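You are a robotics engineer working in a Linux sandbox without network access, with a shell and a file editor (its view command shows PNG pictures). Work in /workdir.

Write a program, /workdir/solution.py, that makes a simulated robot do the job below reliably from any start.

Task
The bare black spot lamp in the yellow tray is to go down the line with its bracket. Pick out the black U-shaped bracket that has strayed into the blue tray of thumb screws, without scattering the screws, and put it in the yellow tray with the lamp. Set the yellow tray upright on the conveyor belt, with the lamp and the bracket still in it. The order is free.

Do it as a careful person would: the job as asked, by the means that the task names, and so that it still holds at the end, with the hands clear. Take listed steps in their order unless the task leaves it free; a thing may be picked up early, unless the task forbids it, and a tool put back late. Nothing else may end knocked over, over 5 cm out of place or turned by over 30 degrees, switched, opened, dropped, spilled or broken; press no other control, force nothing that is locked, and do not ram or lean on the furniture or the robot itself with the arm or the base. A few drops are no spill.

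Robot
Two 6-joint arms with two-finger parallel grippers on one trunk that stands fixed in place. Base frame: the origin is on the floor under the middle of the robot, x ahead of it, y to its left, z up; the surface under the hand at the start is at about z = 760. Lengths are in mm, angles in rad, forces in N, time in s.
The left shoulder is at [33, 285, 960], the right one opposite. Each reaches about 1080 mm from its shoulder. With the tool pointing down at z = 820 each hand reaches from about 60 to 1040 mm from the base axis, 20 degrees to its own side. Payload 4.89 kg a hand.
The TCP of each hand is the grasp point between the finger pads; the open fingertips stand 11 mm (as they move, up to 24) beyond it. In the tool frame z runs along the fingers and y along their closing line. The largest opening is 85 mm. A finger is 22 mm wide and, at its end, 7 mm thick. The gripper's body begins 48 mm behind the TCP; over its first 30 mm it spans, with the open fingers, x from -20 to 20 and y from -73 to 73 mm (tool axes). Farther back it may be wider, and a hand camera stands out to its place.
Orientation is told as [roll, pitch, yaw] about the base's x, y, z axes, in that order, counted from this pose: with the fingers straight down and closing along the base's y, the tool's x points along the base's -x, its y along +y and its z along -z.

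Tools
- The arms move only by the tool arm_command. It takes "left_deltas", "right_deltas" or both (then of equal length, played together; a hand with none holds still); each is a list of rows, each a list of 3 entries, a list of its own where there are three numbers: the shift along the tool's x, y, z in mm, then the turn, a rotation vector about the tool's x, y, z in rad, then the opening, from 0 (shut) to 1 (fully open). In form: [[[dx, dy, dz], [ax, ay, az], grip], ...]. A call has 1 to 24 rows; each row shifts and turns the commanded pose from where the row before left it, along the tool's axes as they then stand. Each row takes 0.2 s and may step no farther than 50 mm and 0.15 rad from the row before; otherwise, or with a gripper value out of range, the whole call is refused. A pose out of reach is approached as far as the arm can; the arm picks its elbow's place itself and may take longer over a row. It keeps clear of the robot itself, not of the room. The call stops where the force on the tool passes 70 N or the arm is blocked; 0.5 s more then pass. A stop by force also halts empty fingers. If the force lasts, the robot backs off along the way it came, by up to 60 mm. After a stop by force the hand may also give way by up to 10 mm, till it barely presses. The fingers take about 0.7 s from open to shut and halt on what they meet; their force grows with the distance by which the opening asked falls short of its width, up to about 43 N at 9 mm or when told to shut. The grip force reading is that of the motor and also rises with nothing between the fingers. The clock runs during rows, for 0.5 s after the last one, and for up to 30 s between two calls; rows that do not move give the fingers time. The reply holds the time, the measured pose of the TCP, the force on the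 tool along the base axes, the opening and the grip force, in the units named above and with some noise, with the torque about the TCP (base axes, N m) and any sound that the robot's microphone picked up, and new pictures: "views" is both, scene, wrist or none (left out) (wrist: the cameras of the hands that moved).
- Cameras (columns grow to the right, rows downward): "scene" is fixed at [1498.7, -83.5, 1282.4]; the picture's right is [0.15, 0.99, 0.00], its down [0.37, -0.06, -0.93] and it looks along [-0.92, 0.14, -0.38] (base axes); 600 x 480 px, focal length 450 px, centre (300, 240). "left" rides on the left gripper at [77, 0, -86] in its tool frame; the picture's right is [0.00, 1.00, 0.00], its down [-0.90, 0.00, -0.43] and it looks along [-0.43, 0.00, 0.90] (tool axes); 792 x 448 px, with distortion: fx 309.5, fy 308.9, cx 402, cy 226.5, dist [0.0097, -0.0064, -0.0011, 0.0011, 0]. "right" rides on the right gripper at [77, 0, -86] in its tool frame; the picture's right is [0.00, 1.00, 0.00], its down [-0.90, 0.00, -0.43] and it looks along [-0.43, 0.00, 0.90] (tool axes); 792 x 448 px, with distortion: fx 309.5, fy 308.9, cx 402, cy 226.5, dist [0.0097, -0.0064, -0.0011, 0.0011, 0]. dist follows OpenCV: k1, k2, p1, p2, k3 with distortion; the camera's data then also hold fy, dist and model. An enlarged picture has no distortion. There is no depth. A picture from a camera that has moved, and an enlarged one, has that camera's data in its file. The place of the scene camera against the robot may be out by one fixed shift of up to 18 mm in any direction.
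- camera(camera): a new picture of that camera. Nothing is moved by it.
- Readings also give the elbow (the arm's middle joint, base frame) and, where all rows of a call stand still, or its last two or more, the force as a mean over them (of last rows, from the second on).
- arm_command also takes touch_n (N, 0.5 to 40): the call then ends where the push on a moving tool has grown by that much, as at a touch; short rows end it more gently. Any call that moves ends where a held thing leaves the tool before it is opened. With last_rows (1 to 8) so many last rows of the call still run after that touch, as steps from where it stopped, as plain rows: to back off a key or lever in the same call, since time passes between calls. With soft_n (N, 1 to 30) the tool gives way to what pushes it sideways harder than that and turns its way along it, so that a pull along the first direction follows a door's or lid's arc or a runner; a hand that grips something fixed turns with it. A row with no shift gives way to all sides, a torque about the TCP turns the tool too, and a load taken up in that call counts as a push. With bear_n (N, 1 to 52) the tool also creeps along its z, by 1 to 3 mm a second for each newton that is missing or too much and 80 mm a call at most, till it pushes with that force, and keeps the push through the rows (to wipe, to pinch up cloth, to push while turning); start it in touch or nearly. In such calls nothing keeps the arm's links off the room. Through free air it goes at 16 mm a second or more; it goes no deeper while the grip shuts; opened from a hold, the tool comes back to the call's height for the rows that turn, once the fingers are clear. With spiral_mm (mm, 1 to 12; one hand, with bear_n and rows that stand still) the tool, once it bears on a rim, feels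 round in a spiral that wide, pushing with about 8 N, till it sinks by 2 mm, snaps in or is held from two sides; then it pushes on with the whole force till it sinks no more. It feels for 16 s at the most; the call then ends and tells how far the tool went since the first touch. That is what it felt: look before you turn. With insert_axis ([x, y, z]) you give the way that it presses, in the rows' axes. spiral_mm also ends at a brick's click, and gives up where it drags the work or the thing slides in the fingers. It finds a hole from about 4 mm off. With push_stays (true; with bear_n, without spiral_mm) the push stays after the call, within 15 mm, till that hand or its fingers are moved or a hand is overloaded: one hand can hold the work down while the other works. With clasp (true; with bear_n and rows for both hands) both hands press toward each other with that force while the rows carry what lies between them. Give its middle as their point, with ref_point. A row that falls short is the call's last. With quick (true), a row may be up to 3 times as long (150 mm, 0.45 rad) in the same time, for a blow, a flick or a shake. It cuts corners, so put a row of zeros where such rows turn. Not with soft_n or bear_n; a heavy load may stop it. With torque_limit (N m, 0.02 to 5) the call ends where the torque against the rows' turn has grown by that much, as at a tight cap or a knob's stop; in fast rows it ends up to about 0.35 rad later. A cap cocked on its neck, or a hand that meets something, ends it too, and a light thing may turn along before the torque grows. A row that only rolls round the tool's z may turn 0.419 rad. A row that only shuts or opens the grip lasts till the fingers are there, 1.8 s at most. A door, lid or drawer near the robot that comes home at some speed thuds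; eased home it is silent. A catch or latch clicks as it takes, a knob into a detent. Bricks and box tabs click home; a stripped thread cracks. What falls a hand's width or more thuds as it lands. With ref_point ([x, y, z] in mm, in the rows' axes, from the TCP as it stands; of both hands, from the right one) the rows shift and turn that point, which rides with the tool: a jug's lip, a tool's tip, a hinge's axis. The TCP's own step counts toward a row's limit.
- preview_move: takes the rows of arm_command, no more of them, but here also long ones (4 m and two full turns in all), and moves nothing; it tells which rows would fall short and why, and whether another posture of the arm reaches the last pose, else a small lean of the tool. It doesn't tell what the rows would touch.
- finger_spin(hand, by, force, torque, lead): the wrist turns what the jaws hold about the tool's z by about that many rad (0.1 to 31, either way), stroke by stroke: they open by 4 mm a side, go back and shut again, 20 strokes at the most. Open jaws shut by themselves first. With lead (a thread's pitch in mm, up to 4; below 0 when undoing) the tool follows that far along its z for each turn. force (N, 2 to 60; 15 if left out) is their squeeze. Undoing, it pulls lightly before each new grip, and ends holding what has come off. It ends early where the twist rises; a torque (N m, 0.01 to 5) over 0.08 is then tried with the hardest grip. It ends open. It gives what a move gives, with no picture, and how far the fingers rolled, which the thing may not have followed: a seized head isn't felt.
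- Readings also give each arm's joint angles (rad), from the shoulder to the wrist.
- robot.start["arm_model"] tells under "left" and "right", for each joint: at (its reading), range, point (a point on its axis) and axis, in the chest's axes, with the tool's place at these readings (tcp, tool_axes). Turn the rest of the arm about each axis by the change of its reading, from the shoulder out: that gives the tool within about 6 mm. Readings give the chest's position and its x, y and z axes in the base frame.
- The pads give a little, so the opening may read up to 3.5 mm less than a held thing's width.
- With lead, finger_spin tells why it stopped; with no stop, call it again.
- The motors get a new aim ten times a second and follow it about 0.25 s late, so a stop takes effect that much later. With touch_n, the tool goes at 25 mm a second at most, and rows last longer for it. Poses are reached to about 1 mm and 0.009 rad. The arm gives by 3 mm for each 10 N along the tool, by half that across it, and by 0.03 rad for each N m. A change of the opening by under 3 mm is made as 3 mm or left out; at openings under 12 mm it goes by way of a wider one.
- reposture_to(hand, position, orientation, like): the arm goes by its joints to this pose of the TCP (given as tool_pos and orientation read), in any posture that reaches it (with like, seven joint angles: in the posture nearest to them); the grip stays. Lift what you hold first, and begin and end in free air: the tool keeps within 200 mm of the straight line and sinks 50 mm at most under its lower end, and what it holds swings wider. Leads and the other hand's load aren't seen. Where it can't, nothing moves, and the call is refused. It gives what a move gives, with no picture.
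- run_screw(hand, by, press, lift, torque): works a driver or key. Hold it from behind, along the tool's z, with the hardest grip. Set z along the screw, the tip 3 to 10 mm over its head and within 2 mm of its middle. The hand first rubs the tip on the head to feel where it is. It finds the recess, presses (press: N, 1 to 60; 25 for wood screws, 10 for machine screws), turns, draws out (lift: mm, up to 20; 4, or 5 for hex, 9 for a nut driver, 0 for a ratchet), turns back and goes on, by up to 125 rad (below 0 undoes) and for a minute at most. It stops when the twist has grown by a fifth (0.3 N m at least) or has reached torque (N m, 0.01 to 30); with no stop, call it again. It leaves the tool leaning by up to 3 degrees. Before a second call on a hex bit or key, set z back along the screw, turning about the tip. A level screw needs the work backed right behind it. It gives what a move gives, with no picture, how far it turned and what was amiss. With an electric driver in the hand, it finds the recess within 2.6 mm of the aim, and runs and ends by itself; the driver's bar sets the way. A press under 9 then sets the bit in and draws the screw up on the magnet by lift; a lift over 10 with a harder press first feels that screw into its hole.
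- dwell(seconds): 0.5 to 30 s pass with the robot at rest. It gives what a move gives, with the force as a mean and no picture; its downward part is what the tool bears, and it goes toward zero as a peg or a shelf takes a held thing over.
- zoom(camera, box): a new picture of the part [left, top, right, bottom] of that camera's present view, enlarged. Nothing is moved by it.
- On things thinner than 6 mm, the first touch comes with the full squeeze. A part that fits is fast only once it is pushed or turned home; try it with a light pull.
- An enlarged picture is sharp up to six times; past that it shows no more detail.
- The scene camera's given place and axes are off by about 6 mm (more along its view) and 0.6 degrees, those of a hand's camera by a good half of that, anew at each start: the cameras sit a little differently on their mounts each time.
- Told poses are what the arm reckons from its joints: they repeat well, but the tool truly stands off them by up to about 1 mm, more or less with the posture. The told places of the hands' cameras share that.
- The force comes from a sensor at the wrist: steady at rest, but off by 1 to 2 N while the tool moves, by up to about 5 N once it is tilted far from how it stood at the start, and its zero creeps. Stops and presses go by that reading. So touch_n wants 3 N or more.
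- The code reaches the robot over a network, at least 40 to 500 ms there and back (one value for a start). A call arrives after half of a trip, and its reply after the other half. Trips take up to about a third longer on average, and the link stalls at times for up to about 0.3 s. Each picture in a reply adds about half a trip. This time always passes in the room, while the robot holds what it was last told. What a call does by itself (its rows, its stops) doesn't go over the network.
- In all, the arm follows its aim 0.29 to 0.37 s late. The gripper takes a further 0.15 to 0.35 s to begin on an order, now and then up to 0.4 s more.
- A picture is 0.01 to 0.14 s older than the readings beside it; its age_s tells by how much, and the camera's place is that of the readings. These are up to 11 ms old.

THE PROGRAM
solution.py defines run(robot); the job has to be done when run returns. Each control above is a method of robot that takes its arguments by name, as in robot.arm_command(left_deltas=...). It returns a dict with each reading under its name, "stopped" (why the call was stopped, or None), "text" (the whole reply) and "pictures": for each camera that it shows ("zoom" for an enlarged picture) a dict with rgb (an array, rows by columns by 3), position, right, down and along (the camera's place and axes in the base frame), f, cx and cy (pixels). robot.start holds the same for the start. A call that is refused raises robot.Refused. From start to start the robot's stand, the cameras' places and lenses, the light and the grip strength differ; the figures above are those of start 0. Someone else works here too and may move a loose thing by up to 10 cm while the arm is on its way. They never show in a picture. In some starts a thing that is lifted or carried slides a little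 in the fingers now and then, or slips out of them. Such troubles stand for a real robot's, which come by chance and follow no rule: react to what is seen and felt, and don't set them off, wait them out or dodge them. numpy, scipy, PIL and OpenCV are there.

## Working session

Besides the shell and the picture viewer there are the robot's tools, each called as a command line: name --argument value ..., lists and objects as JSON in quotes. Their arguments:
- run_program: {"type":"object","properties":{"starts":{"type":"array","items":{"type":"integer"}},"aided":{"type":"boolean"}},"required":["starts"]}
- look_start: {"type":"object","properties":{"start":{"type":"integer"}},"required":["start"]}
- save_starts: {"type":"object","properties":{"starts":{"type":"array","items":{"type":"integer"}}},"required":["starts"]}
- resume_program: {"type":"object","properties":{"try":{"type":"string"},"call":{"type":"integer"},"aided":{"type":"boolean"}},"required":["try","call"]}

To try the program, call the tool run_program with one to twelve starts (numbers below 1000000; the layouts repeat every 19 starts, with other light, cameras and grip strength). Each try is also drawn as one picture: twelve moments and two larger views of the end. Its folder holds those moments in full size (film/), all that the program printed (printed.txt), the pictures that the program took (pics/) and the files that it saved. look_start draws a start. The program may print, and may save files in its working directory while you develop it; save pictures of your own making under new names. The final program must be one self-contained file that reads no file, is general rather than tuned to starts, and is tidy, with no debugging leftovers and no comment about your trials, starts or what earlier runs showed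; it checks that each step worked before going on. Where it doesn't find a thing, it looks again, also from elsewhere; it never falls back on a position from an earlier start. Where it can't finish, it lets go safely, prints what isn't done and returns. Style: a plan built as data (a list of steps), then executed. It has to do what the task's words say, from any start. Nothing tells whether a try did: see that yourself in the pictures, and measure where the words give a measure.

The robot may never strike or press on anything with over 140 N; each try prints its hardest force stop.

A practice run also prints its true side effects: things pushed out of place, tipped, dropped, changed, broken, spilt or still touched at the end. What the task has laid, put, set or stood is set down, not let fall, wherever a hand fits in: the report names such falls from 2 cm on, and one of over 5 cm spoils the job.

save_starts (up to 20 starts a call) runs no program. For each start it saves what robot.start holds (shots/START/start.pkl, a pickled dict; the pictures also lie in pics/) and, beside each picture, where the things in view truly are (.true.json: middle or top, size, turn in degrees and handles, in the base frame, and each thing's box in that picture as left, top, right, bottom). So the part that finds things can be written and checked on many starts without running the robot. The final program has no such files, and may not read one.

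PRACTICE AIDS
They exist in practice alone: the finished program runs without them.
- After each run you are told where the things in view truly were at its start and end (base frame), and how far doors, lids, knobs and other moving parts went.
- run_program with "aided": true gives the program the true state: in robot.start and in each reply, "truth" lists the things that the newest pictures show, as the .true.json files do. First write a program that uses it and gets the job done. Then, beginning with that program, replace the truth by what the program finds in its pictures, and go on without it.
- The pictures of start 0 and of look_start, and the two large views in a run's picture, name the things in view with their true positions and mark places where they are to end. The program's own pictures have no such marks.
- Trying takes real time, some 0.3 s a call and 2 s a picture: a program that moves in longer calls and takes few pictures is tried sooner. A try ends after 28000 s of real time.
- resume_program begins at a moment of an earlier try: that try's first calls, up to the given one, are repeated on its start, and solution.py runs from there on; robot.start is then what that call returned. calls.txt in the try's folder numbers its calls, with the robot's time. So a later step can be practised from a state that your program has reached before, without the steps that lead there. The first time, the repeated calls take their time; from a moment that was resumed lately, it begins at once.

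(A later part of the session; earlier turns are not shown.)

run_program --starts '[4000,4001,4002,4003,4004,4005,4006,4007,4008]' --aided true

```text
start 4000: the program ran to its end; ended at 108 s after 49 calls; force stops 0; side effects: none; picture: runs/014_start4000/film.png
truly, at the start (base frame, mm): reserve lamp bracket middle [510.0, 180.0, 792.0], turned -90.0 degrees; pass tray middle [580.0, -368.0, 787.0], turned -90.0 degrees; conveyor belt middle [847.0, 350.0, 730.0], turned -90.0 degrees; white lamp wire middle [564.0, -348.0, 796.0]; black lamp wire middle [567.0, -346.0, 795.0]; spot lamp middle [550.0, -400.0, 788.0], turned -90.0 degrees; thumb screw middle [558.0, 152.0, 777.0], turned -24.0 degrees; thumb screw middle [597.0, 126.0, 774.0], turned 37.0 degrees; thumb screw middle [579.0, 159.0, 771.0], turned 111.0 degrees; thumb screw middle [609.0, 162.0, 777.0], turned 105.0 degrees; thumb screw middle [597.0, 88.0, 775.0], turned 120.0 degrees; thumb screw middle [570.0, 107.0, 771.0], turned 33.0 degrees; thumb screw middle [628.0, 96.0, 775.0], turned -131.0 degrees; thumb screw middle [588.0, 100.0, 771.0], turned -138.0 degrees; thumb screw middle [570.0, 140.0, 774.0], turned -64.0 degrees; thumb screw middle [590.0, 153.0, 774.0], turned -129.0 degrees
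truly, at the end (base frame, mm): reserve lamp bracket middle [890.0, 25.0, 792.0], turned -90.0 degrees; pass tray middle [847.0, -11.0, 787.0], turned -90.0 degrees; conveyor belt middle [847.0, 350.0, 730.0], turned -90.0 degrees; white lamp wire middle [830.0, 9.0, 796.0]; black lamp wire middle [834.0, 11.0, 795.0]; spot lamp middle [817.0, -44.0, 788.0], turned -90.0 degrees; L-103 lamp plug middle [787.0, 57.0, 768.0], turned 70.0 degrees; lamp bracket middle [511.0, 473.0, 899.0], turned -68.0 degrees; lamp bracket middle [481.0, 476.0, 893.0], turned -144.0 degrees; lamp bracket middle [454.0, 511.0, 865.0], turned 152.0 degrees; lamp bracket middle [559.0, 520.0, 865.0], turned 101.0 degrees; lamp bracket middle [557.0, 552.0, 866.0], turned 24.0 degrees; lamp bracket middle [450.0, 503.0, 837.0], turned -106.0 degrees; thumb screw middle [678.0, 81.0, 771.0], turned 74.0 degrees; lamp bracket middle [489.0, 545.0, 836.0], turned -155.0 degrees; lamp bracket middle [496.0, 495.0, 839.0], turned 104.0 degrees
truly, parts that move: test button slides from 0 (shut) to 4 (open) mm: -0 at the start, -0 to -0 on the way, -0 at the end; tester power switch turns from 0 (shut) to 90 (open) degrees: 0 at the start, 0 to 0 on the way, 0 at the end
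tray_put belief off by [ 45. -29.   0.] yaw -0.22
Done: the yellow tray stands on the belt with the lamp and the bracket in it.

start 4001: the program ran to its end; ended at 143 s after 60 calls; force stops 0; side effects: none; picture: runs/014_start4001/film.png
truly, at the start (base frame, mm): reserve lamp bracket middle [510.0, 230.0, 792.0], turned -90.0 degrees; pass tray middle [580.0, -318.0, 787.0], turned -90.0 degrees; conveyor belt middle [847.0, 400.0, 730.0], turned -90.0 degrees; thumb screw middle [579.0, 209.0, 771.0], turned 111.0 degrees; thumb screw middle [609.0, 212.0, 777.0], turned 105.0 degrees; thumb screw middle [558.0, 202.0, 777.0], turned -24.0 degrees; thumb screw middle [590.0, 203.0, 774.0], turned -129.0 degrees; thumb screw middle [597.0, 176.0, 774.0], turned 37.0 degrees; thumb screw middle [648.0, 257.0, 774.0], turned 47.0 degrees; thumb screw middle [650.0, 218.0, 775.0], turned 117.0 degrees; thumb screw middle [626.0, 185.0, 771.0], turned -100.0 degrees; thumb screw middle [643.0, 185.0, 774.0], turned -65.0 degrees; thumb screw middle [625.0, 202.0, 774.0], turned 133.0 degrees; lamp bracket middle [597.0, 474.0, 866.0], turned -32.0 degrees; lamp bracket middle [520.0, 443.0, 847.0], turned -40.0 degrees; thumb screw middle [641.0, 218.0, 774.0], turned 110.0 degrees
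truly, at the end (base frame, mm): reserve lamp bracket middle [888.0, 22.0, 792.0], turned -90.0 degrees; pass tray middle [848.0, -13.0, 787.0], turned -90.0 degrees; conveyor belt middle [847.0, 400.0, 730.0], turned -90.0 degrees; white lamp wire middle [831.0, 7.0, 796.0]; black lamp wire middle [835.0, 9.0, 795.0]; spot lamp middle [817.0, -46.0, 788.0], turned -90.0 degrees; lamp bracket middle [482.0, 669.0, 900.0], turned 85.0 degrees; lamp bracket middle [511.0, 523.0, 899.0], turned -68.0 degrees; L-103 lamp plug middle [788.0, 53.0, 768.0], turned 70.0 degrees; lamp bracket middle [481.0, 526.0, 893.0], turned -144.0 degrees; lamp bracket middle [454.0, 651.0, 896.0], turned 83.0 degrees; lamp bracket middle [563.0, 596.0, 876.0], turned -159.0 degrees; lamp bracket middle [454.0, 561.0, 865.0], turned 152.0 degrees; lamp bracket middle [559.0, 570.0, 865.0], turned 101.0 degrees; lamp bracket middle [465.0, 616.0, 860.0], turned -24.0 degrees; lamp bracket middle [496.0, 693.0, 874.0], turned -99.0 degrees
truly, parts that move: test button slides from 0 (shut) to 4 (open) mm: -0 at the start, -0 to -0 on the way, -0 at the end; tester power switch turns from 0 (shut) to 90 (open) degrees: 0 at the start, 0 to 0 on the way, 0 at the end
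tray_take belief off by [-19.  -8.   0.] yaw -0.14
Setback at 'take the tray by its walls': the yellow tray is no longer where it was seen.
Done: the yellow tray stands on the belt with the lamp and the bracket in it.

start 4002: the program ran to its end; ended at 118 s after 54 calls; force stops 0; side effects: none; picture: runs/014_start4002/film.png
truly, at the start (base frame, mm): reserve lamp bracket middle [510.0, 180.0, 792.0], turned -90.0 degrees; pass tray middle [580.0, -367.0, 787.0], turned -90.0 degrees; conveyor belt middle [847.0, 350.0, 730.0], turned -90.0 degrees; white lamp wire middle [564.0, -348.0, 796.0]; black lamp wire middle [567.0, -345.0, 795.0]; spot lamp middle [550.0, -400.0, 788.0], turned -90.0 degrees; L-103 lamp plug middle [521.0, -300.0, 768.0], turned 70.0 degrees; lamp bracket middle [520.0, 393.0, 847.0], turned -40.0 degrees; lamp bracket middle [468.0, 370.0, 862.0], turned 140.0 degrees; thumb screw middle [558.0, 152.0, 777.0], turned -24.0 degrees; thumb screw middle [579.0, 159.0, 771.0], turned 111.0 degrees; thumb screw middle [462.0, 119.0, 782.0], turned 152.0 degrees; thumb screw middle [570.0, 140.0, 774.0], turned -64.0 degrees; thumb screw middle [570.0, 108.0, 771.0], turned 33.0 degrees; thumb screw middle [455.0, 103.0, 777.0], turned 44.0 degrees; thumb screw middle [590.0, 153.0, 774.0], turned -129.0 degrees
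truly, at the end (base frame, mm): reserve lamp bracket middle [888.0, 24.0, 792.0], turned -90.0 degrees; pass tray middle [847.0, -11.0, 787.0], turned -90.0 degrees; conveyor belt middle [847.0, 350.0, 730.0], turned -90.0 degrees; white lamp wire middle [831.0, 9.0, 796.0]; black lamp wire middle [834.0, 11.0, 795.0]; spot lamp middle [817.0, -44.0, 788.0], turned -90.0 degrees; lamp bracket middle [454.0, 601.0, 896.0], turned 83.0 degrees; L-103 lamp plug middle [789.0, 58.0, 768.0], turned 69.0 degrees; lamp bracket middle [511.0, 473.0, 899.0], turned -68.0 degrees; lamp bracket middle [563.0, 547.0, 876.0], turned -159.0 degrees; lamp bracket middle [481.0, 476.0, 893.0], turned -144.0 degrees; lamp bracket middle [465.0, 567.0, 860.0], turned -24.0 degrees; lamp bracket middle [454.0, 511.0, 865.0], turned 152.0 degrees; lamp bracket middle [504.0, 563.0, 845.0], turned 24.0 degrees; lamp bracket middle [559.0, 520.0, 865.0], turned 101.0 degrees; lamp bracket middle [456.0, 611.0, 841.0], turned -45.0 degrees
truly, parts that move: test button slides from 0 (shut) to 4 (open) mm: -0 at the start, -0 to -0 on the way, -0 at the end; tester power switch turns from 0 (shut) to 90 (open) degrees: 0 at the start, 0 to 0 on the way, 0 at the end
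bracket belief off by [ 11. -64.   0.] yaw -0.31
Setback at 'pick the bracket up': the bracket is no longer where it was seen.
Done: the yellow tray stands on the belt with the lamp and the bracket in it.

start 4003: the program ran to its end; ended at 108 s after 48 calls; force stops 0; side effects: none; picture: runs/014_start4003/film.png
truly, at the start (base frame, mm): reserve lamp bracket middle [510.0, 230.0, 792.0], turned -90.0 degrees; pass tray middle [580.0, -318.0, 787.0], turned -90.0 degrees; conveyor belt middle [847.0, 400.0, 730.0], turned -90.0 degrees; white lamp wire middle [564.0, -298.0, 796.0]; black lamp wire middle [567.0, -296.0, 795.0]; L-103 lamp plug middle [521.0, -250.0, 768.0], turned 70.0 degrees; spot lamp middle [550.0, -350.0, 788.0], turned -90.0 degrees; thumb screw middle [558.0, 202.0, 777.0], turned -24.0 degrees; thumb screw middle [455.0, 153.0, 777.0], turned 44.0 degrees; thumb screw middle [462.0, 169.0, 782.0], turned 152.0 degrees; thumb screw middle [463.0, 119.0, 780.0], turned -32.0 degrees; screw tray middle [554.0, 120.0, 790.0], turned -92.0 degrees; thumb screw middle [570.0, 157.0, 771.0], turned 33.0 degrees; thumb screw middle [472.0, 150.0, 772.0], turned -97.0 degrees; thumb screw middle [579.0, 209.0, 771.0], turned 111.0 degrees; thumb screw middle [570.0, 190.0, 774.0], turned -64.0 degrees
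truly, at the end (base frame, mm): reserve lamp bracket middle [888.0, 23.0, 792.0], turned -91.0 degrees; pass tray middle [848.0, -12.0, 787.0], turned -90.0 degrees; conveyor belt middle [847.0, 400.0, 730.0], turned -90.0 degrees; white lamp wire middle [832.0, 9.0, 796.0]; black lamp wire middle [835.0, 11.0, 795.0]; spot lamp middle [818.0, -44.0, 788.0], turned -90.0 degrees; lamp bracket middle [511.0, 523.0, 899.0], turned -68.0 degrees; L-103 lamp plug middle [790.0, 58.0, 768.0], turned 69.0 degrees; lamp bracket middle [481.0, 526.0, 893.0], turned -144.0 degrees; lamp bracket middle [563.0, 596.0, 876.0], turned -159.0 degrees; lamp bracket middle [454.0, 561.0, 865.0], turned 152.0 degrees; lamp bracket middle [559.0, 570.0, 865.0], turned 101.0 degrees; lamp bracket middle [504.0, 613.0, 845.0], turned 24.0 degrees; lamp bracket middle [450.0, 553.0, 837.0], turned -106.0 degrees; lamp bracket middle [496.0, 545.0, 839.0], turned 104.0 degrees; lamp bracket middle [557.0, 602.0, 866.0], turned 24.0 degrees
truly, parts that move: test button slides from 0 (shut) to 4 (open) mm: -0 at the start, -0 to -0 on the way, -0 at the end; tester power switch turns from 0 (shut) to 90 (open) degrees: 0 at the start, 0 to 0 on the way, 0 at the end
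tray_put belief off by [ 7. 23.  0.] yaw -0.29
Done: the yellow tray stands on the belt with the lamp and the bracket in it.

start 4004: the program ran to its end; ended at 145 s after 62 calls; force stops 0; side effects: none; picture: runs/014_start4004/film.png
truly, at the start (base frame, mm): reserve lamp bracket middle [510.0, 230.0, 792.0], turned -90.0 degrees; pass tray middle [580.0, -318.0, 787.0], turned -90.0 degrees; conveyor belt middle [847.0, 400.0, 730.0], turned -90.0 degrees; lamp bracket middle [597.0, 474.0, 866.0], turned -32.0 degrees; thumb screw middle [648.0, 257.0, 774.0], turned 47.0 degrees; thumb screw middle [673.0, 275.0, 771.0], turned 91.0 degrees; lamp bracket middle [606.0, 471.0, 882.0], turned -136.0 degrees; thumb screw middle [650.0, 218.0, 775.0], turned 117.0 degrees; thumb screw middle [660.0, 246.0, 772.0], turned 150.0 degrees; thumb screw middle [641.0, 218.0, 774.0], turned 110.0 degrees; thumb screw middle [609.0, 212.0, 777.0], turned 105.0 degrees; thumb screw middle [668.0, 204.0, 774.0], turned -5.0 degrees; thumb screw middle [625.0, 202.0, 774.0], turned 133.0 degrees; thumb screw middle [643.0, 185.0, 774.0], turned -65.0 degrees; thumb screw middle [676.0, 188.0, 777.0], turned 127.0 degrees; thumb screw middle [647.0, 199.0, 772.0], turned 4.0 degrees
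truly, at the end (base frame, mm): reserve lamp bracket middle [890.0, 20.0, 792.0], turned -91.0 degrees; pass tray middle [849.0, -13.0, 787.0], turned -90.0 degrees; conveyor belt middle [847.0, 400.0, 730.0], turned -90.0 degrees; white lamp wire middle [834.0, 8.0, 796.0]; black lamp wire middle [837.0, 10.0, 795.0]; spot lamp middle [818.0, -44.0, 788.0], turned -90.0 degrees; lamp bracket middle [482.0, 669.0, 900.0], turned 85.0 degrees; lamp bracket middle [511.0, 523.0, 899.0], turned -68.0 degrees; L-103 lamp plug middle [792.0, 55.0, 768.0], turned 71.0 degrees; lamp bracket middle [481.0, 526.0, 893.0], turned -144.0 degrees; lamp bracket middle [454.0, 651.0, 896.0], turned 83.0 degrees; lamp bracket middle [563.0, 596.0, 876.0], turned -159.0 degrees; lamp bracket middle [454.0, 561.0, 865.0], turned 152.0 degrees; lamp bracket middle [559.0, 570.0, 865.0], turned 101.0 degrees; lamp bracket middle [465.0, 616.0, 860.0], turned -24.0 degrees; lamp bracket middle [496.0, 693.0, 874.0], turned -99.0 degrees
truly, parts that move: test button slides from 0 (shut) to 4 (open) mm: -0 at the start, -0 to -0 on the way, -0 at the end; tester power switch turns from 0 (shut) to 90 (open) degrees: 0 at the start, 0 to 0 on the way, 0 at the end
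tray_take belief off by [-22. -80.   0.] yaw 0.12
Setback at 'take the tray by its walls': the yellow tray is no longer where it was seen.
Done: the yellow tray stands on the belt with the lamp and the bracket in it.

start 4005: the program ran to its end; ended at 119 s after 55 calls; force stops 0; side effects: none; picture: runs/014_start4005/film.png
truly, at the start (base frame, mm): reserve lamp bracket middle [510.0, 230.0, 792.0], turned -90.0 degrees; pass tray middle [580.0, -318.0, 787.0], turned -90.0 degrees; conveyor belt middle [847.0, 400.0, 730.0], turned -90.0 degrees; thumb screw middle [558.0, 202.0, 777.0], turned -24.0 degrees; thumb screw middle [462.0, 169.0, 782.0], turned 152.0 degrees; thumb screw middle [455.0, 153.0, 777.0], turned 44.0 degrees; thumb screw middle [579.0, 209.0, 771.0], turned 111.0 degrees; thumb screw middle [472.0, 150.0, 772.0], turned -97.0 degrees; thumb screw middle [570.0, 157.0, 771.0], turned 33.0 degrees; thumb screw middle [570.0, 190.0, 774.0], turned -64.0 degrees; thumb screw middle [463.0, 119.0, 780.0], turned -32.0 degrees; screw tray middle [554.0, 120.0, 790.0], turned -92.0 degrees; thumb screw middle [590.0, 203.0, 774.0], turned -129.0 degrees; thumb screw middle [597.0, 176.0, 774.0], turned 37.0 degrees; thumb screw middle [588.0, 150.0, 771.0], turned -138.0 degrees; thumb screw middle [442.0, 166.0, 779.0], turned 90.0 degrees
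truly, at the end (base frame, mm): reserve lamp bracket middle [889.0, 21.0, 792.0], turned -90.0 degrees; pass tray middle [849.0, -12.0, 787.0], turned -90.0 degrees; conveyor belt middle [847.0, 400.0, 730.0], turned -90.0 degrees; white lamp wire middle [830.0, 8.0, 796.0]; black lamp wire middle [834.0, 10.0, 795.0]; spot lamp middle [818.0, -45.0, 788.0], turned -90.0 degrees; lamp bracket middle [482.0, 669.0, 900.0], turned 85.0 degrees; lamp bracket middle [511.0, 523.0, 899.0], turned -68.0 degrees; L-103 lamp plug middle [786.0, 56.0, 768.0], turned 69.0 degrees; lamp bracket middle [481.0, 526.0, 893.0], turned -144.0 degrees; lamp bracket middle [454.0, 651.0, 896.0], turned 83.0 degrees; lamp bracket middle [563.0, 596.0, 876.0], turned -159.0 degrees; lamp bracket middle [454.0, 561.0, 865.0], turned 152.0 degrees; lamp bracket middle [559.0, 570.0, 865.0], turned 101.0 degrees; lamp bracket middle [496.0, 693.0, 874.0], turned -99.0 degrees; lamp bracket middle [450.0, 553.0, 837.0], turned -106.0 degrees
truly, parts that move: test button slides from 0 (shut) to 4 (open) mm: -0 at the start, -0 to -0 on the way, -0 at the end; tester power switch turns from 0 (shut) to 90 (open) degrees: 0 at the start, 0 to 0 on the way, 0 at the end
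bracket belief off by [-30.  89.   0.] yaw 0.11
Setback at 'pick the bracket up': the bracket is no longer where it was seen.
Done: the yellow tray stands on the belt with the lamp and the bracket in it.

start 4006: the program ran to its end; ended at 108 s after 50 calls; force stops 0; side effects: none; picture: runs/014_start4006/film.png
truly, at the start (base frame, mm): reserve lamp bracket middle [510.0, 230.0, 792.0], turned -90.0 degrees; pass tray middle [580.0, -318.0, 787.0], turned -90.0 degrees; conveyor belt middle [847.0, 400.0, 730.0], turned -90.0 degrees; lamp bracket middle [597.0, 474.0, 866.0], turned -32.0 degrees; lamp bracket middle [606.0, 471.0, 882.0], turned -136.0 degrees; lamp bracket middle [520.0, 443.0, 847.0], turned -40.0 degrees; lamp bracket middle [603.0, 469.0, 854.0], turned 73.0 degrees; lamp bracket middle [572.0, 478.0, 859.0], turned 117.0 degrees; white lamp wire middle [564.0, -298.0, 796.0]; black lamp wire middle [567.0, -296.0, 795.0]; thumb screw middle [648.0, 257.0, 774.0], turned 47.0 degrees; lamp bracket middle [603.0, 489.0, 865.0], turned -110.0 degrees; thumb screw middle [673.0, 275.0, 771.0], turned 91.0 degrees; thumb screw middle [650.0, 218.0, 775.0], turned 117.0 degrees; lamp bracket middle [469.0, 420.0, 862.0], turned 140.0 degrees; thumb screw middle [609.0, 212.0, 777.0], turned 105.0 degrees
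truly, at the end (base frame, mm): reserve lamp bracket middle [893.0, 27.0, 792.0], turned -90.0 degrees; pass tray middle [846.0, -12.0, 787.0], turned -90.0 degrees; conveyor belt middle [847.0, 400.0, 730.0], turned -90.0 degrees; white lamp wire middle [830.0, 7.0, 796.0]; black lamp wire middle [833.0, 10.0, 795.0]; spot lamp middle [815.0, -45.0, 788.0], turned -90.0 degrees; lamp bracket middle [482.0, 669.0, 900.0], turned 85.0 degrees; lamp bracket middle [511.0, 523.0, 899.0], turned -68.0 degrees; L-103 lamp plug middle [787.0, 54.0, 768.0], turned 71.0 degrees; lamp bracket middle [481.0, 526.0, 893.0], turned -144.0 degrees; lamp bracket middle [454.0, 651.0, 896.0], turned 83.0 degrees; lamp bracket middle [563.0, 596.0, 876.0], turned -159.0 degrees; lamp bracket middle [454.0, 561.0, 865.0], turned 152.0 degrees; lamp bracket middle [559.0, 570.0, 865.0], turned 101.0 degrees; lamp bracket middle [465.0, 616.0, 860.0], turned -24.0 degrees; lamp bracket middle [496.0, 693.0, 874.0], turned -99.0 degrees
truly, parts that move: test button slides from 0 (shut) to 4 (open) mm: -0 at the start, -0 to -0 on the way, -0 at the end; tester power switch turns from 0 (shut) to 90 (open) degrees: 0 at the start, 0 to 0 on the way, 0 at the end
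tray_put belief off by [-23. -48.   0.] yaw -0.06
Done: the yellow tray stands on the belt with the lamp and the bracket in it.

start 4007: the program ran to its end; ended at 140 s after 66 calls; force stops 0; side effects: none; picture: runs/014_start4007/film.png
truly, at the start (base frame, mm): reserve lamp bracket middle [510.0, 230.0, 792.0], turned -90.0 degrees; pass tray middle [580.0, -318.0, 787.0], turned -90.0 degrees; conveyor belt middle [847.0, 400.0, 730.0], turned -90.0 degrees; lamp bracket middle [606.0, 471.0, 882.0], turned -136.0 degrees; lamp bracket middle [597.0, 474.0, 866.0], turned -32.0 degrees; lamp bracket middle [603.0, 469.0, 854.0], turned 73.0 degrees; lamp bracket middle [603.0, 489.0, 865.0], turned -110.0 degrees; lamp bracket middle [572.0, 478.0, 859.0], turned 117.0 degrees; lamp bracket middle [520.0, 443.0, 847.0], turned -40.0 degrees; black lamp wire middle [567.0, -296.0, 795.0]; white lamp wire middle [564.0, -298.0, 796.0]; lamp bracket middle [608.0, 545.0, 880.0], turned 24.0 degrees; lamp bracket middle [602.0, 429.0, 811.0], turned 1.0 degrees; lamp bracket middle [575.0, 468.0, 805.0], turned -29.0 degrees; lamp bracket middle [579.0, 554.0, 878.0], turned -171.0 degrees; thumb screw middle [673.0, 275.0, 771.0], turned 91.0 degrees
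truly, at the end (base frame, mm): reserve lamp bracket middle [892.0, -7.0, 792.0], turned -90.0 degrees; pass tray middle [848.0, -13.0, 787.0], turned -90.0 degrees; conveyor belt middle [847.0, 400.0, 730.0], turned -90.0 degrees; white lamp wire middle [830.0, 7.0, 796.0]; black lamp wire middle [834.0, 9.0, 795.0]; spot lamp middle [818.0, -45.0, 788.0], turned -90.0 degrees; lamp bracket middle [482.0, 669.0, 900.0], turned 85.0 degrees; lamp bracket middle [511.0, 523.0, 899.0], turned -68.0 degrees; L-103 lamp plug middle [787.0, 57.0, 768.0], turned 67.0 degrees; lamp bracket middle [481.0, 526.0, 893.0], turned -144.0 degrees; lamp bracket middle [454.0, 651.0, 896.0], turned 83.0 degrees; lamp bracket middle [563.0, 596.0, 876.0], turned -159.0 degrees; lamp bracket middle [454.0, 561.0, 865.0], turned 152.0 degrees; lamp bracket middle [559.0, 570.0, 865.0], turned 101.0 degrees; lamp bracket middle [504.0, 613.0, 845.0], turned 24.0 degrees; lamp bracket middle [450.0, 553.0, 837.0], turned -106.0 degrees
truly, parts that move: test button slides from 0 (shut) to 4 (open) mm: -0 at the start, -0 to -0 on the way, -0 at the end; tester power switch turns from 0 (shut) to 90 (open) degrees: 0 at the start, 0 to 0 on the way, 0 at the end
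tray_take belief off by [ 22. -47.   0.] yaw 0.33
Setback at 'take the tray by its walls': the yellow tray is no longer where it was seen.
Done: the yellow tray stands on the belt with the lamp and the bracket in it.

start 4008: the program ran to its end; ended at 110 s after 55 calls; force stops 0; side effects: none; picture: runs/014_start4008/film.png
truly, at the start (base frame, mm): reserve lamp bracket middle [510.0, 230.0, 792.0], turned -90.0 degrees; pass tray middle [580.0, -318.0, 787.0], turned -90.0 degrees; conveyor belt middle [847.0, 400.0, 730.0], turned -90.0 degrees; thumb screw middle [609.0, 212.0, 777.0], turned 105.0 degrees; thumb screw middle [579.0, 209.0, 771.0], turned 111.0 degrees; thumb screw middle [648.0, 257.0, 774.0], turned 47.0 degrees; thumb screw middle [558.0, 202.0, 777.0], turned -24.0 degrees; lamp bracket middle [597.0, 474.0, 866.0], turned -32.0 degrees; thumb screw middle [650.0, 218.0, 775.0], turned 117.0 degrees; thumb screw middle [590.0, 203.0, 774.0], turned -129.0 degrees; lamp bracket middle [520.0, 443.0, 847.0], turned -40.0 degrees; thumb screw middle [597.0, 176.0, 774.0], turned 37.0 degrees; thumb screw middle [625.0, 202.0, 774.0], turned 133.0 degrees; thumb screw middle [626.0, 185.0, 771.0], turned -100.0 degrees; thumb screw middle [641.0, 218.0, 774.0], turned 110.0 degrees; thumb screw middle [643.0, 185.0, 774.0], turned -65.0 degrees
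truly, at the end (base frame, mm): reserve lamp bracket middle [885.0, 22.0, 792.0], turned -89.0 degrees; pass tray middle [845.0, -12.0, 787.0], turned -90.0 degrees; conveyor belt middle [847.0, 400.0, 730.0], turned -90.0 degrees; white lamp wire middle [828.0, 8.0, 796.0]; black lamp wire middle [831.0, 10.0, 795.0]; spot lamp middle [815.0, -45.0, 788.0], turned -90.0 degrees; lamp bracket middle [511.0, 523.0, 899.0], turned -68.0 degrees; L-103 lamp plug middle [785.0, 54.0, 768.0], turned 72.0 degrees; lamp bracket middle [481.0, 526.0, 893.0], turned -144.0 degrees; lamp bracket middle [563.0, 596.0, 876.0], turned -159.0 degrees; lamp bracket middle [454.0, 561.0, 865.0], turned 152.0 degrees; lamp bracket middle [559.0, 570.0, 865.0], turned 101.0 degrees; lamp bracket middle [450.0, 553.0, 837.0], turned -106.0 degrees; lamp bracket middle [496.0, 545.0, 839.0], turned 104.0 degrees; lamp bracket middle [557.0, 602.0, 866.0], turned 24.0 degrees; lamp bracket middle [608.0, 545.0, 880.0], turned 24.0 degrees
truly, parts that move: test button slides from 0 (shut) to 4 (open) mm: -0 at the start, -0 to -0 on the way, -0 at the end; tester power switch turns from 0 (shut) to 90 (open) degrees: 0 at the start, 0 to 0 on the way, 0 at the end
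bracket belief off by [-30. -30.   0.] yaw 0.12
Setback at 'pick the bracket up': the bracket is no longer where it was seen.
Done: the yellow tray stands on the belt with the lamp and the bracket in it.
```

run_program --starts '[5000,5001,5002,5003,5004,5005,5006,5007]' --aided true

```text
start 5000: the program ran to its end; ended at 160 s after 77 calls; force stops 0; side effects: none; picture: runs/015_start5000/film.png
truly, at the start (base frame, mm): reserve lamp bracket middle [560.0, 230.0, 792.0], turned -90.0 degrees; pass tray middle [630.0, -318.0, 787.0], turned -90.0 degrees; conveyor belt middle [897.0, 400.0, 730.0], turned -90.0 degrees; white lamp wire middle [614.0, -298.0, 796.0]; black lamp wire middle [617.0, -296.0, 795.0]; spot lamp middle [600.0, -350.0, 788.0], turned -90.0 degrees; L-103 lamp plug middle [571.0, -250.0, 768.0], turned 70.0 degrees; lamp bracket middle [570.0, 443.0, 847.0], turned -40.0 degrees; lamp bracket middle [519.0, 420.0, 862.0], turned 140.0 degrees; thumb screw middle [512.0, 169.0, 782.0], turned 152.0 degrees; thumb screw middle [491.0, 246.0, 774.0], turned 36.0 degrees; thumb screw middle [505.0, 153.0, 777.0], turned 44.0 degrees; thumb screw middle [491.0, 230.0, 771.0], turned 144.0 degrees; thumb screw middle [608.0, 202.0, 777.0], turned -24.0 degrees; lamp bracket middle [647.0, 474.0, 866.0], turned -32.0 degrees; thumb screw middle [489.0, 193.0, 771.0], turned 129.0 degrees
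truly, at the end (base frame, mm): reserve lamp bracket middle [935.0, -18.0, 792.0], turned -89.0 degrees; pass tray middle [895.0, -51.0, 787.0], turned -89.0 degrees; conveyor belt middle [897.0, 400.0, 730.0], turned -90.0 degrees; white lamp wire middle [902.0, -270.0, 792.0]; black lamp wire middle [904.0, -267.0, 791.0]; spot lamp middle [890.0, -310.0, 784.0], turned -104.0 degrees; L-104 lamp plug middle [847.0, -257.0, 764.0], turned 104.0 degrees; spot lamp middle [865.0, -85.0, 788.0], turned -89.0 degrees; lamp bracket middle [561.0, 523.0, 899.0], turned -68.0 degrees; lamp bracket middle [504.0, 651.0, 896.0], turned 83.0 degrees; lamp bracket middle [531.0, 526.0, 893.0], turned -144.0 degrees; white lamp wire middle [877.0, -32.0, 796.0]; black lamp wire middle [881.0, -30.0, 795.0]; lamp bracket middle [504.0, 561.0, 865.0], turned 152.0 degrees; lamp bracket middle [515.0, 616.0, 860.0], turned -24.0 degrees; lamp bracket middle [500.0, 553.0, 837.0], turned -106.0 degrees
truly, parts that move: test button slides from 0 (shut) to 4 (open) mm: -0 at the start, -0 to -0 on the way, -0 at the end; tester power switch turns from 0 (shut) to 90 (open) degrees: 0 at the start, 0 to 0 on the way, 0 at the end
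tray moved by (0, 100, 0) yaw 0.00
Done: the yellow tray stands on the belt with the lamp and the bracket in it.

start 5001: the program ran to its end; ended at 146 s after 69 calls; force stops 0; side effects: none; picture: runs/015_start5001/film.png
truly, at the start (base frame, mm): reserve lamp bracket middle [510.0, 180.0, 792.0], turned -90.0 degrees; pass tray middle [580.0, -368.0, 787.0], turned -90.0 degrees; conveyor belt middle [847.0, 350.0, 730.0], turned -90.0 degrees; white lamp wire middle [564.0, -348.0, 796.0]; black lamp wire middle [567.0, -346.0, 795.0]; spot lamp middle [550.0, -400.0, 788.0], turned -90.0 degrees; lamp bracket middle [520.0, 393.0, 847.0], turned -40.0 degrees; lamp bracket middle [469.0, 370.0, 862.0], turned 140.0 degrees; lamp bracket middle [597.0, 424.0, 866.0], turned -32.0 degrees; lamp bracket middle [606.0, 421.0, 882.0], turned -136.0 degrees; L-103 lamp plug middle [521.0, -300.0, 768.0], turned 70.0 degrees; lamp bracket middle [572.0, 428.0, 859.0], turned 117.0 degrees; lamp bracket middle [474.0, 398.0, 855.0], turned -135.0 degrees; lamp bracket middle [511.0, 473.0, 899.0], turned -68.0 degrees; spot lamp middle [840.0, -360.0, 784.0], turned -104.0 degrees; thumb screw middle [558.0, 152.0, 777.0], turned -24.0 degrees
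truly, at the end (base frame, mm): reserve lamp bracket middle [886.0, -11.0, 792.0], turned -91.0 degrees; pass tray middle [846.0, -12.0, 787.0], turned -90.0 degrees; conveyor belt middle [847.0, 350.0, 730.0], turned -90.0 degrees; white lamp wire middle [829.0, 8.0, 796.0]; black lamp wire middle [832.0, 10.0, 795.0]; spot lamp middle [816.0, -45.0, 788.0], turned -90.0 degrees; lamp bracket middle [482.0, 619.0, 900.0], turned 85.0 degrees; lamp bracket middle [454.0, 601.0, 896.0], turned 83.0 degrees; L-103 lamp plug middle [785.0, 55.0, 768.0], turned 70.0 degrees; lamp bracket middle [511.0, 473.0, 899.0], turned -68.0 degrees; lamp bracket middle [496.0, 643.0, 874.0], turned -99.0 degrees; lamp bracket middle [563.0, 546.0, 876.0], turned -159.0 degrees; lamp bracket middle [481.0, 476.0, 893.0], turned -144.0 degrees; lamp bracket middle [465.0, 566.0, 860.0], turned -24.0 degrees; lamp bracket middle [454.0, 511.0, 865.0], turned 152.0 degrees; lamp bracket middle [504.0, 563.0, 845.0], turned 24.0 degrees
truly, parts that move: test button slides from 0 (shut) to 4 (open) mm: -0 at the start, -0 to -0 on the way, -0 at the end; tester power switch turns from 0 (shut) to 90 (open) degrees: 0 at the start, 0 to 0 on the way, 0 at the end
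tray moved by (-70, 70, 0) yaw 0.30
Done: the yellow tray stands on the belt with the lamp and the bracket in it.

start 5002: the program ran to its end; ended at 167 s after 71 calls; force stops 0; side effects: none; picture: runs/015_start5002/film.png
truly, at the start (base frame, mm): reserve lamp bracket middle [510.0, 230.0, 792.0], turned -90.0 degrees; pass tray middle [580.0, -318.0, 787.0], turned -90.0 degrees; conveyor belt middle [847.0, 400.0, 730.0], turned -90.0 degrees; white lamp wire middle [564.0, -298.0, 796.0]; black lamp wire middle [567.0, -296.0, 795.0]; thumb screw middle [558.0, 202.0, 777.0], turned -24.0 degrees; thumb screw middle [462.0, 169.0, 782.0], turned 152.0 degrees; thumb screw middle [455.0, 153.0, 777.0], turned 44.0 degrees; thumb screw middle [570.0, 157.0, 771.0], turned 33.0 degrees; thumb screw middle [579.0, 209.0, 771.0], turned 111.0 degrees; thumb screw middle [472.0, 150.0, 772.0], turned -97.0 degrees; screw tray middle [554.0, 120.0, 790.0], turned -92.0 degrees; thumb screw middle [570.0, 190.0, 774.0], turned -64.0 degrees; thumb screw middle [463.0, 119.0, 780.0], turned -32.0 degrees; thumb screw middle [588.0, 150.0, 771.0], turned -138.0 degrees; L-103 lamp plug middle [521.0, -250.0, 768.0], turned 70.0 degrees
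truly, at the end (base frame, mm): reserve lamp bracket middle [888.0, 24.0, 792.0], turned -90.0 degrees; pass tray middle [850.0, -13.0, 787.0], turned -90.0 degrees; conveyor belt middle [847.0, 400.0, 730.0], turned -90.0 degrees; white lamp wire middle [835.0, 6.0, 796.0]; black lamp wire middle [838.0, 8.0, 795.0]; spot lamp middle [820.0, -46.0, 788.0], turned -91.0 degrees; lamp bracket middle [482.0, 669.0, 900.0], turned 85.0 degrees; lamp bracket middle [511.0, 523.0, 899.0], turned -68.0 degrees; L-103 lamp plug middle [793.0, 53.0, 768.0], turned 70.0 degrees; lamp bracket middle [481.0, 526.0, 893.0], turned -144.0 degrees; lamp bracket middle [454.0, 651.0, 896.0], turned 83.0 degrees; lamp bracket middle [563.0, 596.0, 876.0], turned -159.0 degrees; lamp bracket middle [454.0, 561.0, 865.0], turned 152.0 degrees; lamp bracket middle [559.0, 570.0, 865.0], turned 101.0 degrees; lamp bracket middle [450.0, 553.0, 837.0], turned -106.0 degrees; lamp bracket middle [496.0, 545.0, 839.0], turned 104.0 degrees
truly, parts that move: test button slides from 0 (shut) to 4 (open) mm: -0 at the start, -0 to -0 on the way, -0 at the end; tester power switch turns from 0 (shut) to 90 (open) degrees: 0 at the start, 0 to 0 on the way, 0 at the end
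tray moved by (-100, 0, 0) yaw -0.30
Done: the yellow tray stands on the belt with the lamp and the bracket in it.

start 5003: the program ran to its end; ended at 150 s after 68 calls; force stops 0; side effects: none; picture: runs/015_start5003/film.png
truly, at the start (base frame, mm): reserve lamp bracket middle [560.0, 230.0, 792.0], turned -90.0 degrees; pass tray middle [630.0, -318.0, 787.0], turned -90.0 degrees; conveyor belt middle [897.0, 400.0, 730.0], turned -90.0 degrees; white lamp wire middle [614.0, -298.0, 796.0]; black lamp wire middle [617.0, -296.0, 795.0]; thumb screw middle [505.0, 153.0, 777.0], turned 44.0 degrees; thumb screw middle [512.0, 169.0, 782.0], turned 152.0 degrees; thumb screw middle [513.0, 119.0, 780.0], turned -32.0 degrees; thumb screw middle [522.0, 150.0, 772.0], turned -97.0 degrees; thumb screw middle [492.0, 166.0, 779.0], turned 90.0 degrees; thumb screw middle [506.0, 132.0, 772.0], turned -107.0 degrees; thumb screw middle [499.0, 107.0, 776.0], turned -12.0 degrees; thumb screw middle [511.0, 88.0, 779.0], turned 164.0 degrees; thumb screw middle [489.0, 193.0, 771.0], turned 129.0 degrees; thumb screw middle [525.0, 123.0, 776.0], turned -163.0 degrees; thumb screw middle [523.0, 165.0, 772.0], turned 57.0 degrees
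truly, at the end (base frame, mm): reserve lamp bracket middle [939.0, -14.0, 792.0], turned -90.0 degrees; pass tray middle [895.0, -16.0, 787.0], turned -90.0 degrees; conveyor belt middle [897.0, 400.0, 730.0], turned -90.0 degrees; white lamp wire middle [877.0, 3.0, 796.0]; spot lamp middle [865.0, -49.0, 788.0], turned -90.0 degrees; black lamp wire middle [881.0, 5.0, 795.0]; lamp bracket middle [561.0, 523.0, 899.0], turned -68.0 degrees; L-103 lamp plug middle [832.0, 47.0, 768.0], turned 74.0 degrees; lamp bracket middle [531.0, 526.0, 893.0], turned -144.0 degrees; lamp bracket middle [504.0, 561.0, 865.0], turned 152.0 degrees; lamp bracket middle [500.0, 553.0, 837.0], turned -106.0 degrees; lamp bracket middle [613.0, 596.0, 876.0], turned -159.0 degrees; lamp bracket middle [499.0, 569.0, 830.0], turned -75.0 degrees; lamp bracket middle [546.0, 545.0, 839.0], turned 104.0 degrees; lamp bracket middle [609.0, 570.0, 865.0], turned 101.0 degrees; black lamp wire middle [904.0, -267.0, 791.0]
truly, parts that move: test button slides from 0 (shut) to 4 (open) mm: -0 at the start, -0 to -0 on the way, -0 at the end; tester power switch turns from 0 (shut) to 90 (open) degrees: 0 at the start, 0 to 0 on the way, 0 at the end
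tray moved by (0, -25, 0) yaw 0.00
Done: the yellow tray stands on the belt with the lamp and the bracket in it.

start 5004: the program ran to its end; ended at 146 s after 68 calls; force stops 0; side effects: none; picture: runs/015_start5004/film.png
truly, at the start (base frame, mm): reserve lamp bracket middle [510.0, 180.0, 792.0], turned -90.0 degrees; pass tray middle [580.0, -368.0, 787.0], turned -90.0 degrees; conveyor belt middle [847.0, 350.0, 730.0], turned -90.0 degrees; thumb screw middle [648.0, 207.0, 774.0], turned 47.0 degrees; thumb screw middle [609.0, 162.0, 777.0], turned 105.0 degrees; thumb screw middle [650.0, 168.0, 775.0], turned 117.0 degrees; thumb screw middle [579.0, 159.0, 771.0], turned 111.0 degrees; thumb screw middle [641.0, 168.0, 774.0], turned 110.0 degrees; thumb screw middle [625.0, 152.0, 774.0], turned 133.0 degrees; thumb screw middle [590.0, 153.0, 774.0], turned -129.0 degrees; thumb screw middle [643.0, 135.0, 774.0], turned -65.0 degrees; thumb screw middle [673.0, 225.0, 771.0], turned 91.0 degrees; thumb screw middle [626.0, 135.0, 771.0], turned -100.0 degrees; lamp bracket middle [597.0, 424.0, 866.0], turned -32.0 degrees; thumb screw middle [558.0, 152.0, 777.0], turned -24.0 degrees; thumb screw middle [597.0, 126.0, 774.0], turned 37.0 degrees
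truly, at the end (base frame, mm): reserve lamp bracket middle [890.0, 125.0, 792.0], turned -90.0 degrees; pass tray middle [849.0, 93.0, 787.0], turned -90.0 degrees; conveyor belt middle [847.0, 350.0, 730.0], turned -90.0 degrees; spot lamp middle [818.0, 61.0, 788.0], turned -90.0 degrees; white lamp wire middle [832.0, 113.0, 796.0]; black lamp wire middle [835.0, 115.0, 795.0]; lamp bracket middle [511.0, 473.0, 899.0], turned -68.0 degrees; thumb screw middle [678.0, 81.0, 771.0], turned 74.0 degrees; lamp bracket middle [563.0, 546.0, 876.0], turned -159.0 degrees; thumb screw middle [673.0, 102.0, 773.0], turned -128.0 degrees; lamp bracket middle [481.0, 476.0, 893.0], turned -144.0 degrees; L-103 lamp plug middle [789.0, 160.0, 768.0], turned 71.0 degrees; thumb screw middle [672.0, 68.0, 772.0], turned -71.0 degrees; thumb screw middle [656.0, 97.0, 782.0], turned 114.0 degrees; thumb screw middle [657.0, 74.0, 771.0], turned 110.0 degrees; thumb screw middle [647.0, 64.0, 772.0], turned -56.0 degrees
truly, parts that move: test button slides from 0 (shut) to 4 (open) mm: -0 at the start, -0 to -0 on the way, -0 at the end; tester power switch turns from 0 (shut) to 90 (open) degrees: 0 at the start, 0 to 0 on the way, 0 at the end
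tray moved by (40, 90, 0) yaw -0.15
Done: the yellow tray stands on the belt with the lamp and the bracket in it.

start 5005: the program ran to its end; ended at 168 s after 75 calls; force stops 0; side effects: none; picture: runs/015_start5005/film.png
truly, at the start (base frame, mm): reserve lamp bracket middle [510.0, 230.0, 792.0], turned -90.0 degrees; pass tray middle [580.0, -318.0, 787.0], turned -90.0 degrees; conveyor belt middle [847.0, 400.0, 730.0], turned -90.0 degrees; white lamp wire middle [564.0, -298.0, 796.0]; black lamp wire middle [567.0, -296.0, 795.0]; spot lamp middle [550.0, -350.0, 788.0], turned -90.0 degrees; thumb screw middle [558.0, 202.0, 777.0], turned -24.0 degrees; thumb screw middle [462.0, 169.0, 782.0], turned 152.0 degrees; thumb screw middle [455.0, 153.0, 777.0], turned 44.0 degrees; thumb screw middle [579.0, 209.0, 771.0], turned 111.0 degrees; lamp bracket middle [520.0, 443.0, 847.0], turned -40.0 degrees; thumb screw middle [472.0, 150.0, 772.0], turned -97.0 degrees; thumb screw middle [570.0, 190.0, 774.0], turned -64.0 degrees; thumb screw middle [570.0, 157.0, 771.0], turned 33.0 degrees; lamp bracket middle [469.0, 420.0, 862.0], turned 140.0 degrees; thumb screw middle [463.0, 119.0, 780.0], turned -32.0 degrees
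truly, at the end (base frame, mm): reserve lamp bracket middle [891.0, 23.0, 792.0], turned -90.0 degrees; pass tray middle [849.0, -12.0, 787.0], turned -90.0 degrees; conveyor belt middle [847.0, 400.0, 730.0], turned -90.0 degrees; white lamp wire middle [831.0, 9.0, 796.0]; black lamp wire middle [834.0, 11.0, 795.0]; spot lamp middle [818.0, -43.0, 788.0], turned -90.0 degrees; lamp bracket middle [482.0, 669.0, 900.0], turned 85.0 degrees; lamp bracket middle [511.0, 523.0, 899.0], turned -68.0 degrees; lamp bracket middle [481.0, 526.0, 893.0], turned -144.0 degrees; L-103 lamp plug middle [788.0, 59.0, 768.0], turned 67.0 degrees; lamp bracket middle [454.0, 651.0, 896.0], turned 83.0 degrees; lamp bracket middle [563.0, 596.0, 876.0], turned -159.0 degrees; lamp bracket middle [454.0, 561.0, 865.0], turned 152.0 degrees; lamp bracket middle [559.0, 570.0, 865.0], turned 101.0 degrees; lamp bracket middle [465.0, 616.0, 860.0], turned -24.0 degrees; lamp bracket middle [496.0, 693.0, 874.0], turned -99.0 degrees
truly, parts that move: test button slides from 0 (shut) to 4 (open) mm: -0 at the start, -0 to -0 on the way, -0 at the end; tester power switch turns from 0 (shut) to 90 (open) degrees: 0 at the start, 0 to 0 on the way, 0 at the end
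tray moved by (60, 30, 0) yaw 0.40
Done: the yellow tray stands on the belt with the lamp and the bracket in it.

start 5006: the program ran to its end; ended at 158 s after 71 calls; force stops 0; side effects: none; picture: runs/015_start5006/film.png
truly, at the start (base frame, mm): reserve lamp bracket middle [560.0, 230.0, 792.0], turned -90.0 degrees; pass tray middle [630.0, -318.0, 787.0], turned -90.0 degrees; conveyor belt middle [897.0, 400.0, 730.0], turned -90.0 degrees; white lamp wire middle [614.0, -298.0, 796.0]; black lamp wire middle [617.0, -296.0, 795.0]; lamp bracket middle [570.0, 443.0, 847.0], turned -40.0 degrees; lamp bracket middle [519.0, 420.0, 862.0], turned 140.0 degrees; spot lamp middle [600.0, -350.0, 788.0], turned -90.0 degrees; lamp bracket middle [647.0, 474.0, 866.0], turned -32.0 degrees; lamp bracket middle [622.0, 478.0, 859.0], turned 117.0 degrees; lamp bracket middle [524.0, 448.0, 855.0], turned -135.0 degrees; lamp bracket middle [656.0, 471.0, 882.0], turned -136.0 degrees; lamp bracket middle [561.0, 523.0, 899.0], turned -68.0 degrees; L-103 lamp plug middle [571.0, -250.0, 768.0], turned 70.0 degrees; lamp bracket middle [653.0, 469.0, 854.0], turned 73.0 degrees; lamp bracket middle [557.0, 439.0, 810.0], turned 154.0 degrees
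truly, at the end (base frame, mm): reserve lamp bracket middle [938.0, 11.0, 792.0], turned -90.0 degrees; pass tray middle [897.0, -16.0, 787.0], turned -90.0 degrees; conveyor belt middle [897.0, 400.0, 730.0], turned -90.0 degrees; white lamp wire middle [881.0, 4.0, 796.0]; spot lamp middle [867.0, -48.0, 788.0], turned -90.0 degrees; black lamp wire middle [884.0, 6.0, 795.0]; lamp bracket middle [532.0, 669.0, 900.0], turned 85.0 degrees; lamp bracket middle [561.0, 523.0, 899.0], turned -68.0 degrees; lamp bracket middle [504.0, 651.0, 896.0], turned 83.0 degrees; L-103 lamp plug middle [838.0, 53.0, 768.0], turned 69.0 degrees; lamp bracket middle [531.0, 526.0, 893.0], turned -144.0 degrees; lamp bracket middle [504.0, 561.0, 865.0], turned 152.0 degrees; lamp bracket middle [515.0, 616.0, 860.0], turned -24.0 degrees; lamp bracket middle [500.0, 553.0, 837.0], turned -106.0 degrees; lamp bracket middle [613.0, 596.0, 876.0], turned -159.0 degrees; lamp bracket middle [546.0, 693.0, 874.0], turned -99.0 degrees
truly, parts that move: test button slides from 0 (shut) to 4 (open) mm: -0 at the start, -0 to -0 on the way, -0 at the end; tester power switch turns from 0 (shut) to 90 (open) degrees: 0 at the start, 0 to 0 on the way, 0 at the end
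tray moved by (-50, 60, 0) yaw 0.70
Done: the yellow tray stands on the belt with the lamp and the bracket in it.

start 5007: the program ran to its end; ended at 140 s after 66 calls; force stops 0; side effects: none; picture: runs/015_start5007/film.png
truly, at the start (base frame, mm): reserve lamp bracket middle [510.0, 180.0, 792.0], turned -90.0 degrees; pass tray middle [580.0, -368.0, 787.0], turned -90.0 degrees; conveyor belt middle [847.0, 350.0, 730.0], turned -90.0 degrees; thumb screw middle [558.0, 152.0, 777.0], turned -24.0 degrees; thumb screw middle [597.0, 126.0, 774.0], turned 37.0 degrees; thumb screw middle [579.0, 159.0, 771.0], turned 111.0 degrees; thumb screw middle [597.0, 88.0, 775.0], turned 120.0 degrees; thumb screw middle [609.0, 162.0, 777.0], turned 105.0 degrees; thumb screw middle [628.0, 96.0, 775.0], turned -131.0 degrees; thumb screw middle [570.0, 107.0, 771.0], turned 33.0 degrees; thumb screw middle [588.0, 100.0, 771.0], turned -138.0 degrees; thumb screw middle [626.0, 135.0, 771.0], turned -100.0 degrees; thumb screw middle [570.0, 140.0, 774.0], turned -64.0 degrees; thumb screw middle [590.0, 153.0, 774.0], turned -129.0 degrees; thumb screw middle [616.0, 116.0, 771.0], turned 49.0 degrees; thumb screw middle [643.0, 135.0, 774.0], turned -65.0 degrees
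truly, at the end (base frame, mm): reserve lamp bracket middle [890.0, -103.0, 792.0], turned -90.0 degrees; pass tray middle [847.0, -105.0, 787.0], turned -90.0 degrees; conveyor belt middle [847.0, 350.0, 730.0], turned -90.0 degrees; white lamp wire middle [831.0, -86.0, 796.0]; black lamp wire middle [834.0, -84.0, 795.0]; spot lamp middle [820.0, -139.0, 788.0], turned -87.0 degrees; lamp bracket middle [482.0, 619.0, 900.0], turned 85.0 degrees; L-103 lamp plug middle [785.0, -41.0, 768.0], turned 71.0 degrees; lamp bracket middle [454.0, 601.0, 896.0], turned 83.0 degrees; lamp bracket middle [511.0, 473.0, 899.0], turned -68.0 degrees; lamp bracket middle [563.0, 546.0, 876.0], turned -159.0 degrees; lamp bracket middle [481.0, 476.0, 893.0], turned -144.0 degrees; lamp bracket middle [454.0, 511.0, 865.0], turned 152.0 degrees; lamp bracket middle [504.0, 563.0, 845.0], turned 24.0 degrees; lamp bracket middle [559.0, 520.0, 865.0], turned 101.0 degrees; lamp bracket middle [456.0, 611.0, 841.0], turned -45.0 degrees
truly, parts that move: test button slides from 0 (shut) to 4 (open) mm: -0 at the start, -0 to -0 on the way, -0 at the end; tester power switch turns from 0 (shut) to 90 (open) degrees: 0 at the start, 0 to 0 on the way, 0 at the end
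tray moved by (0, 115, 0) yaw 0.00
Done: the yellow tray stands on the belt with the lamp and the bracket in it.
```

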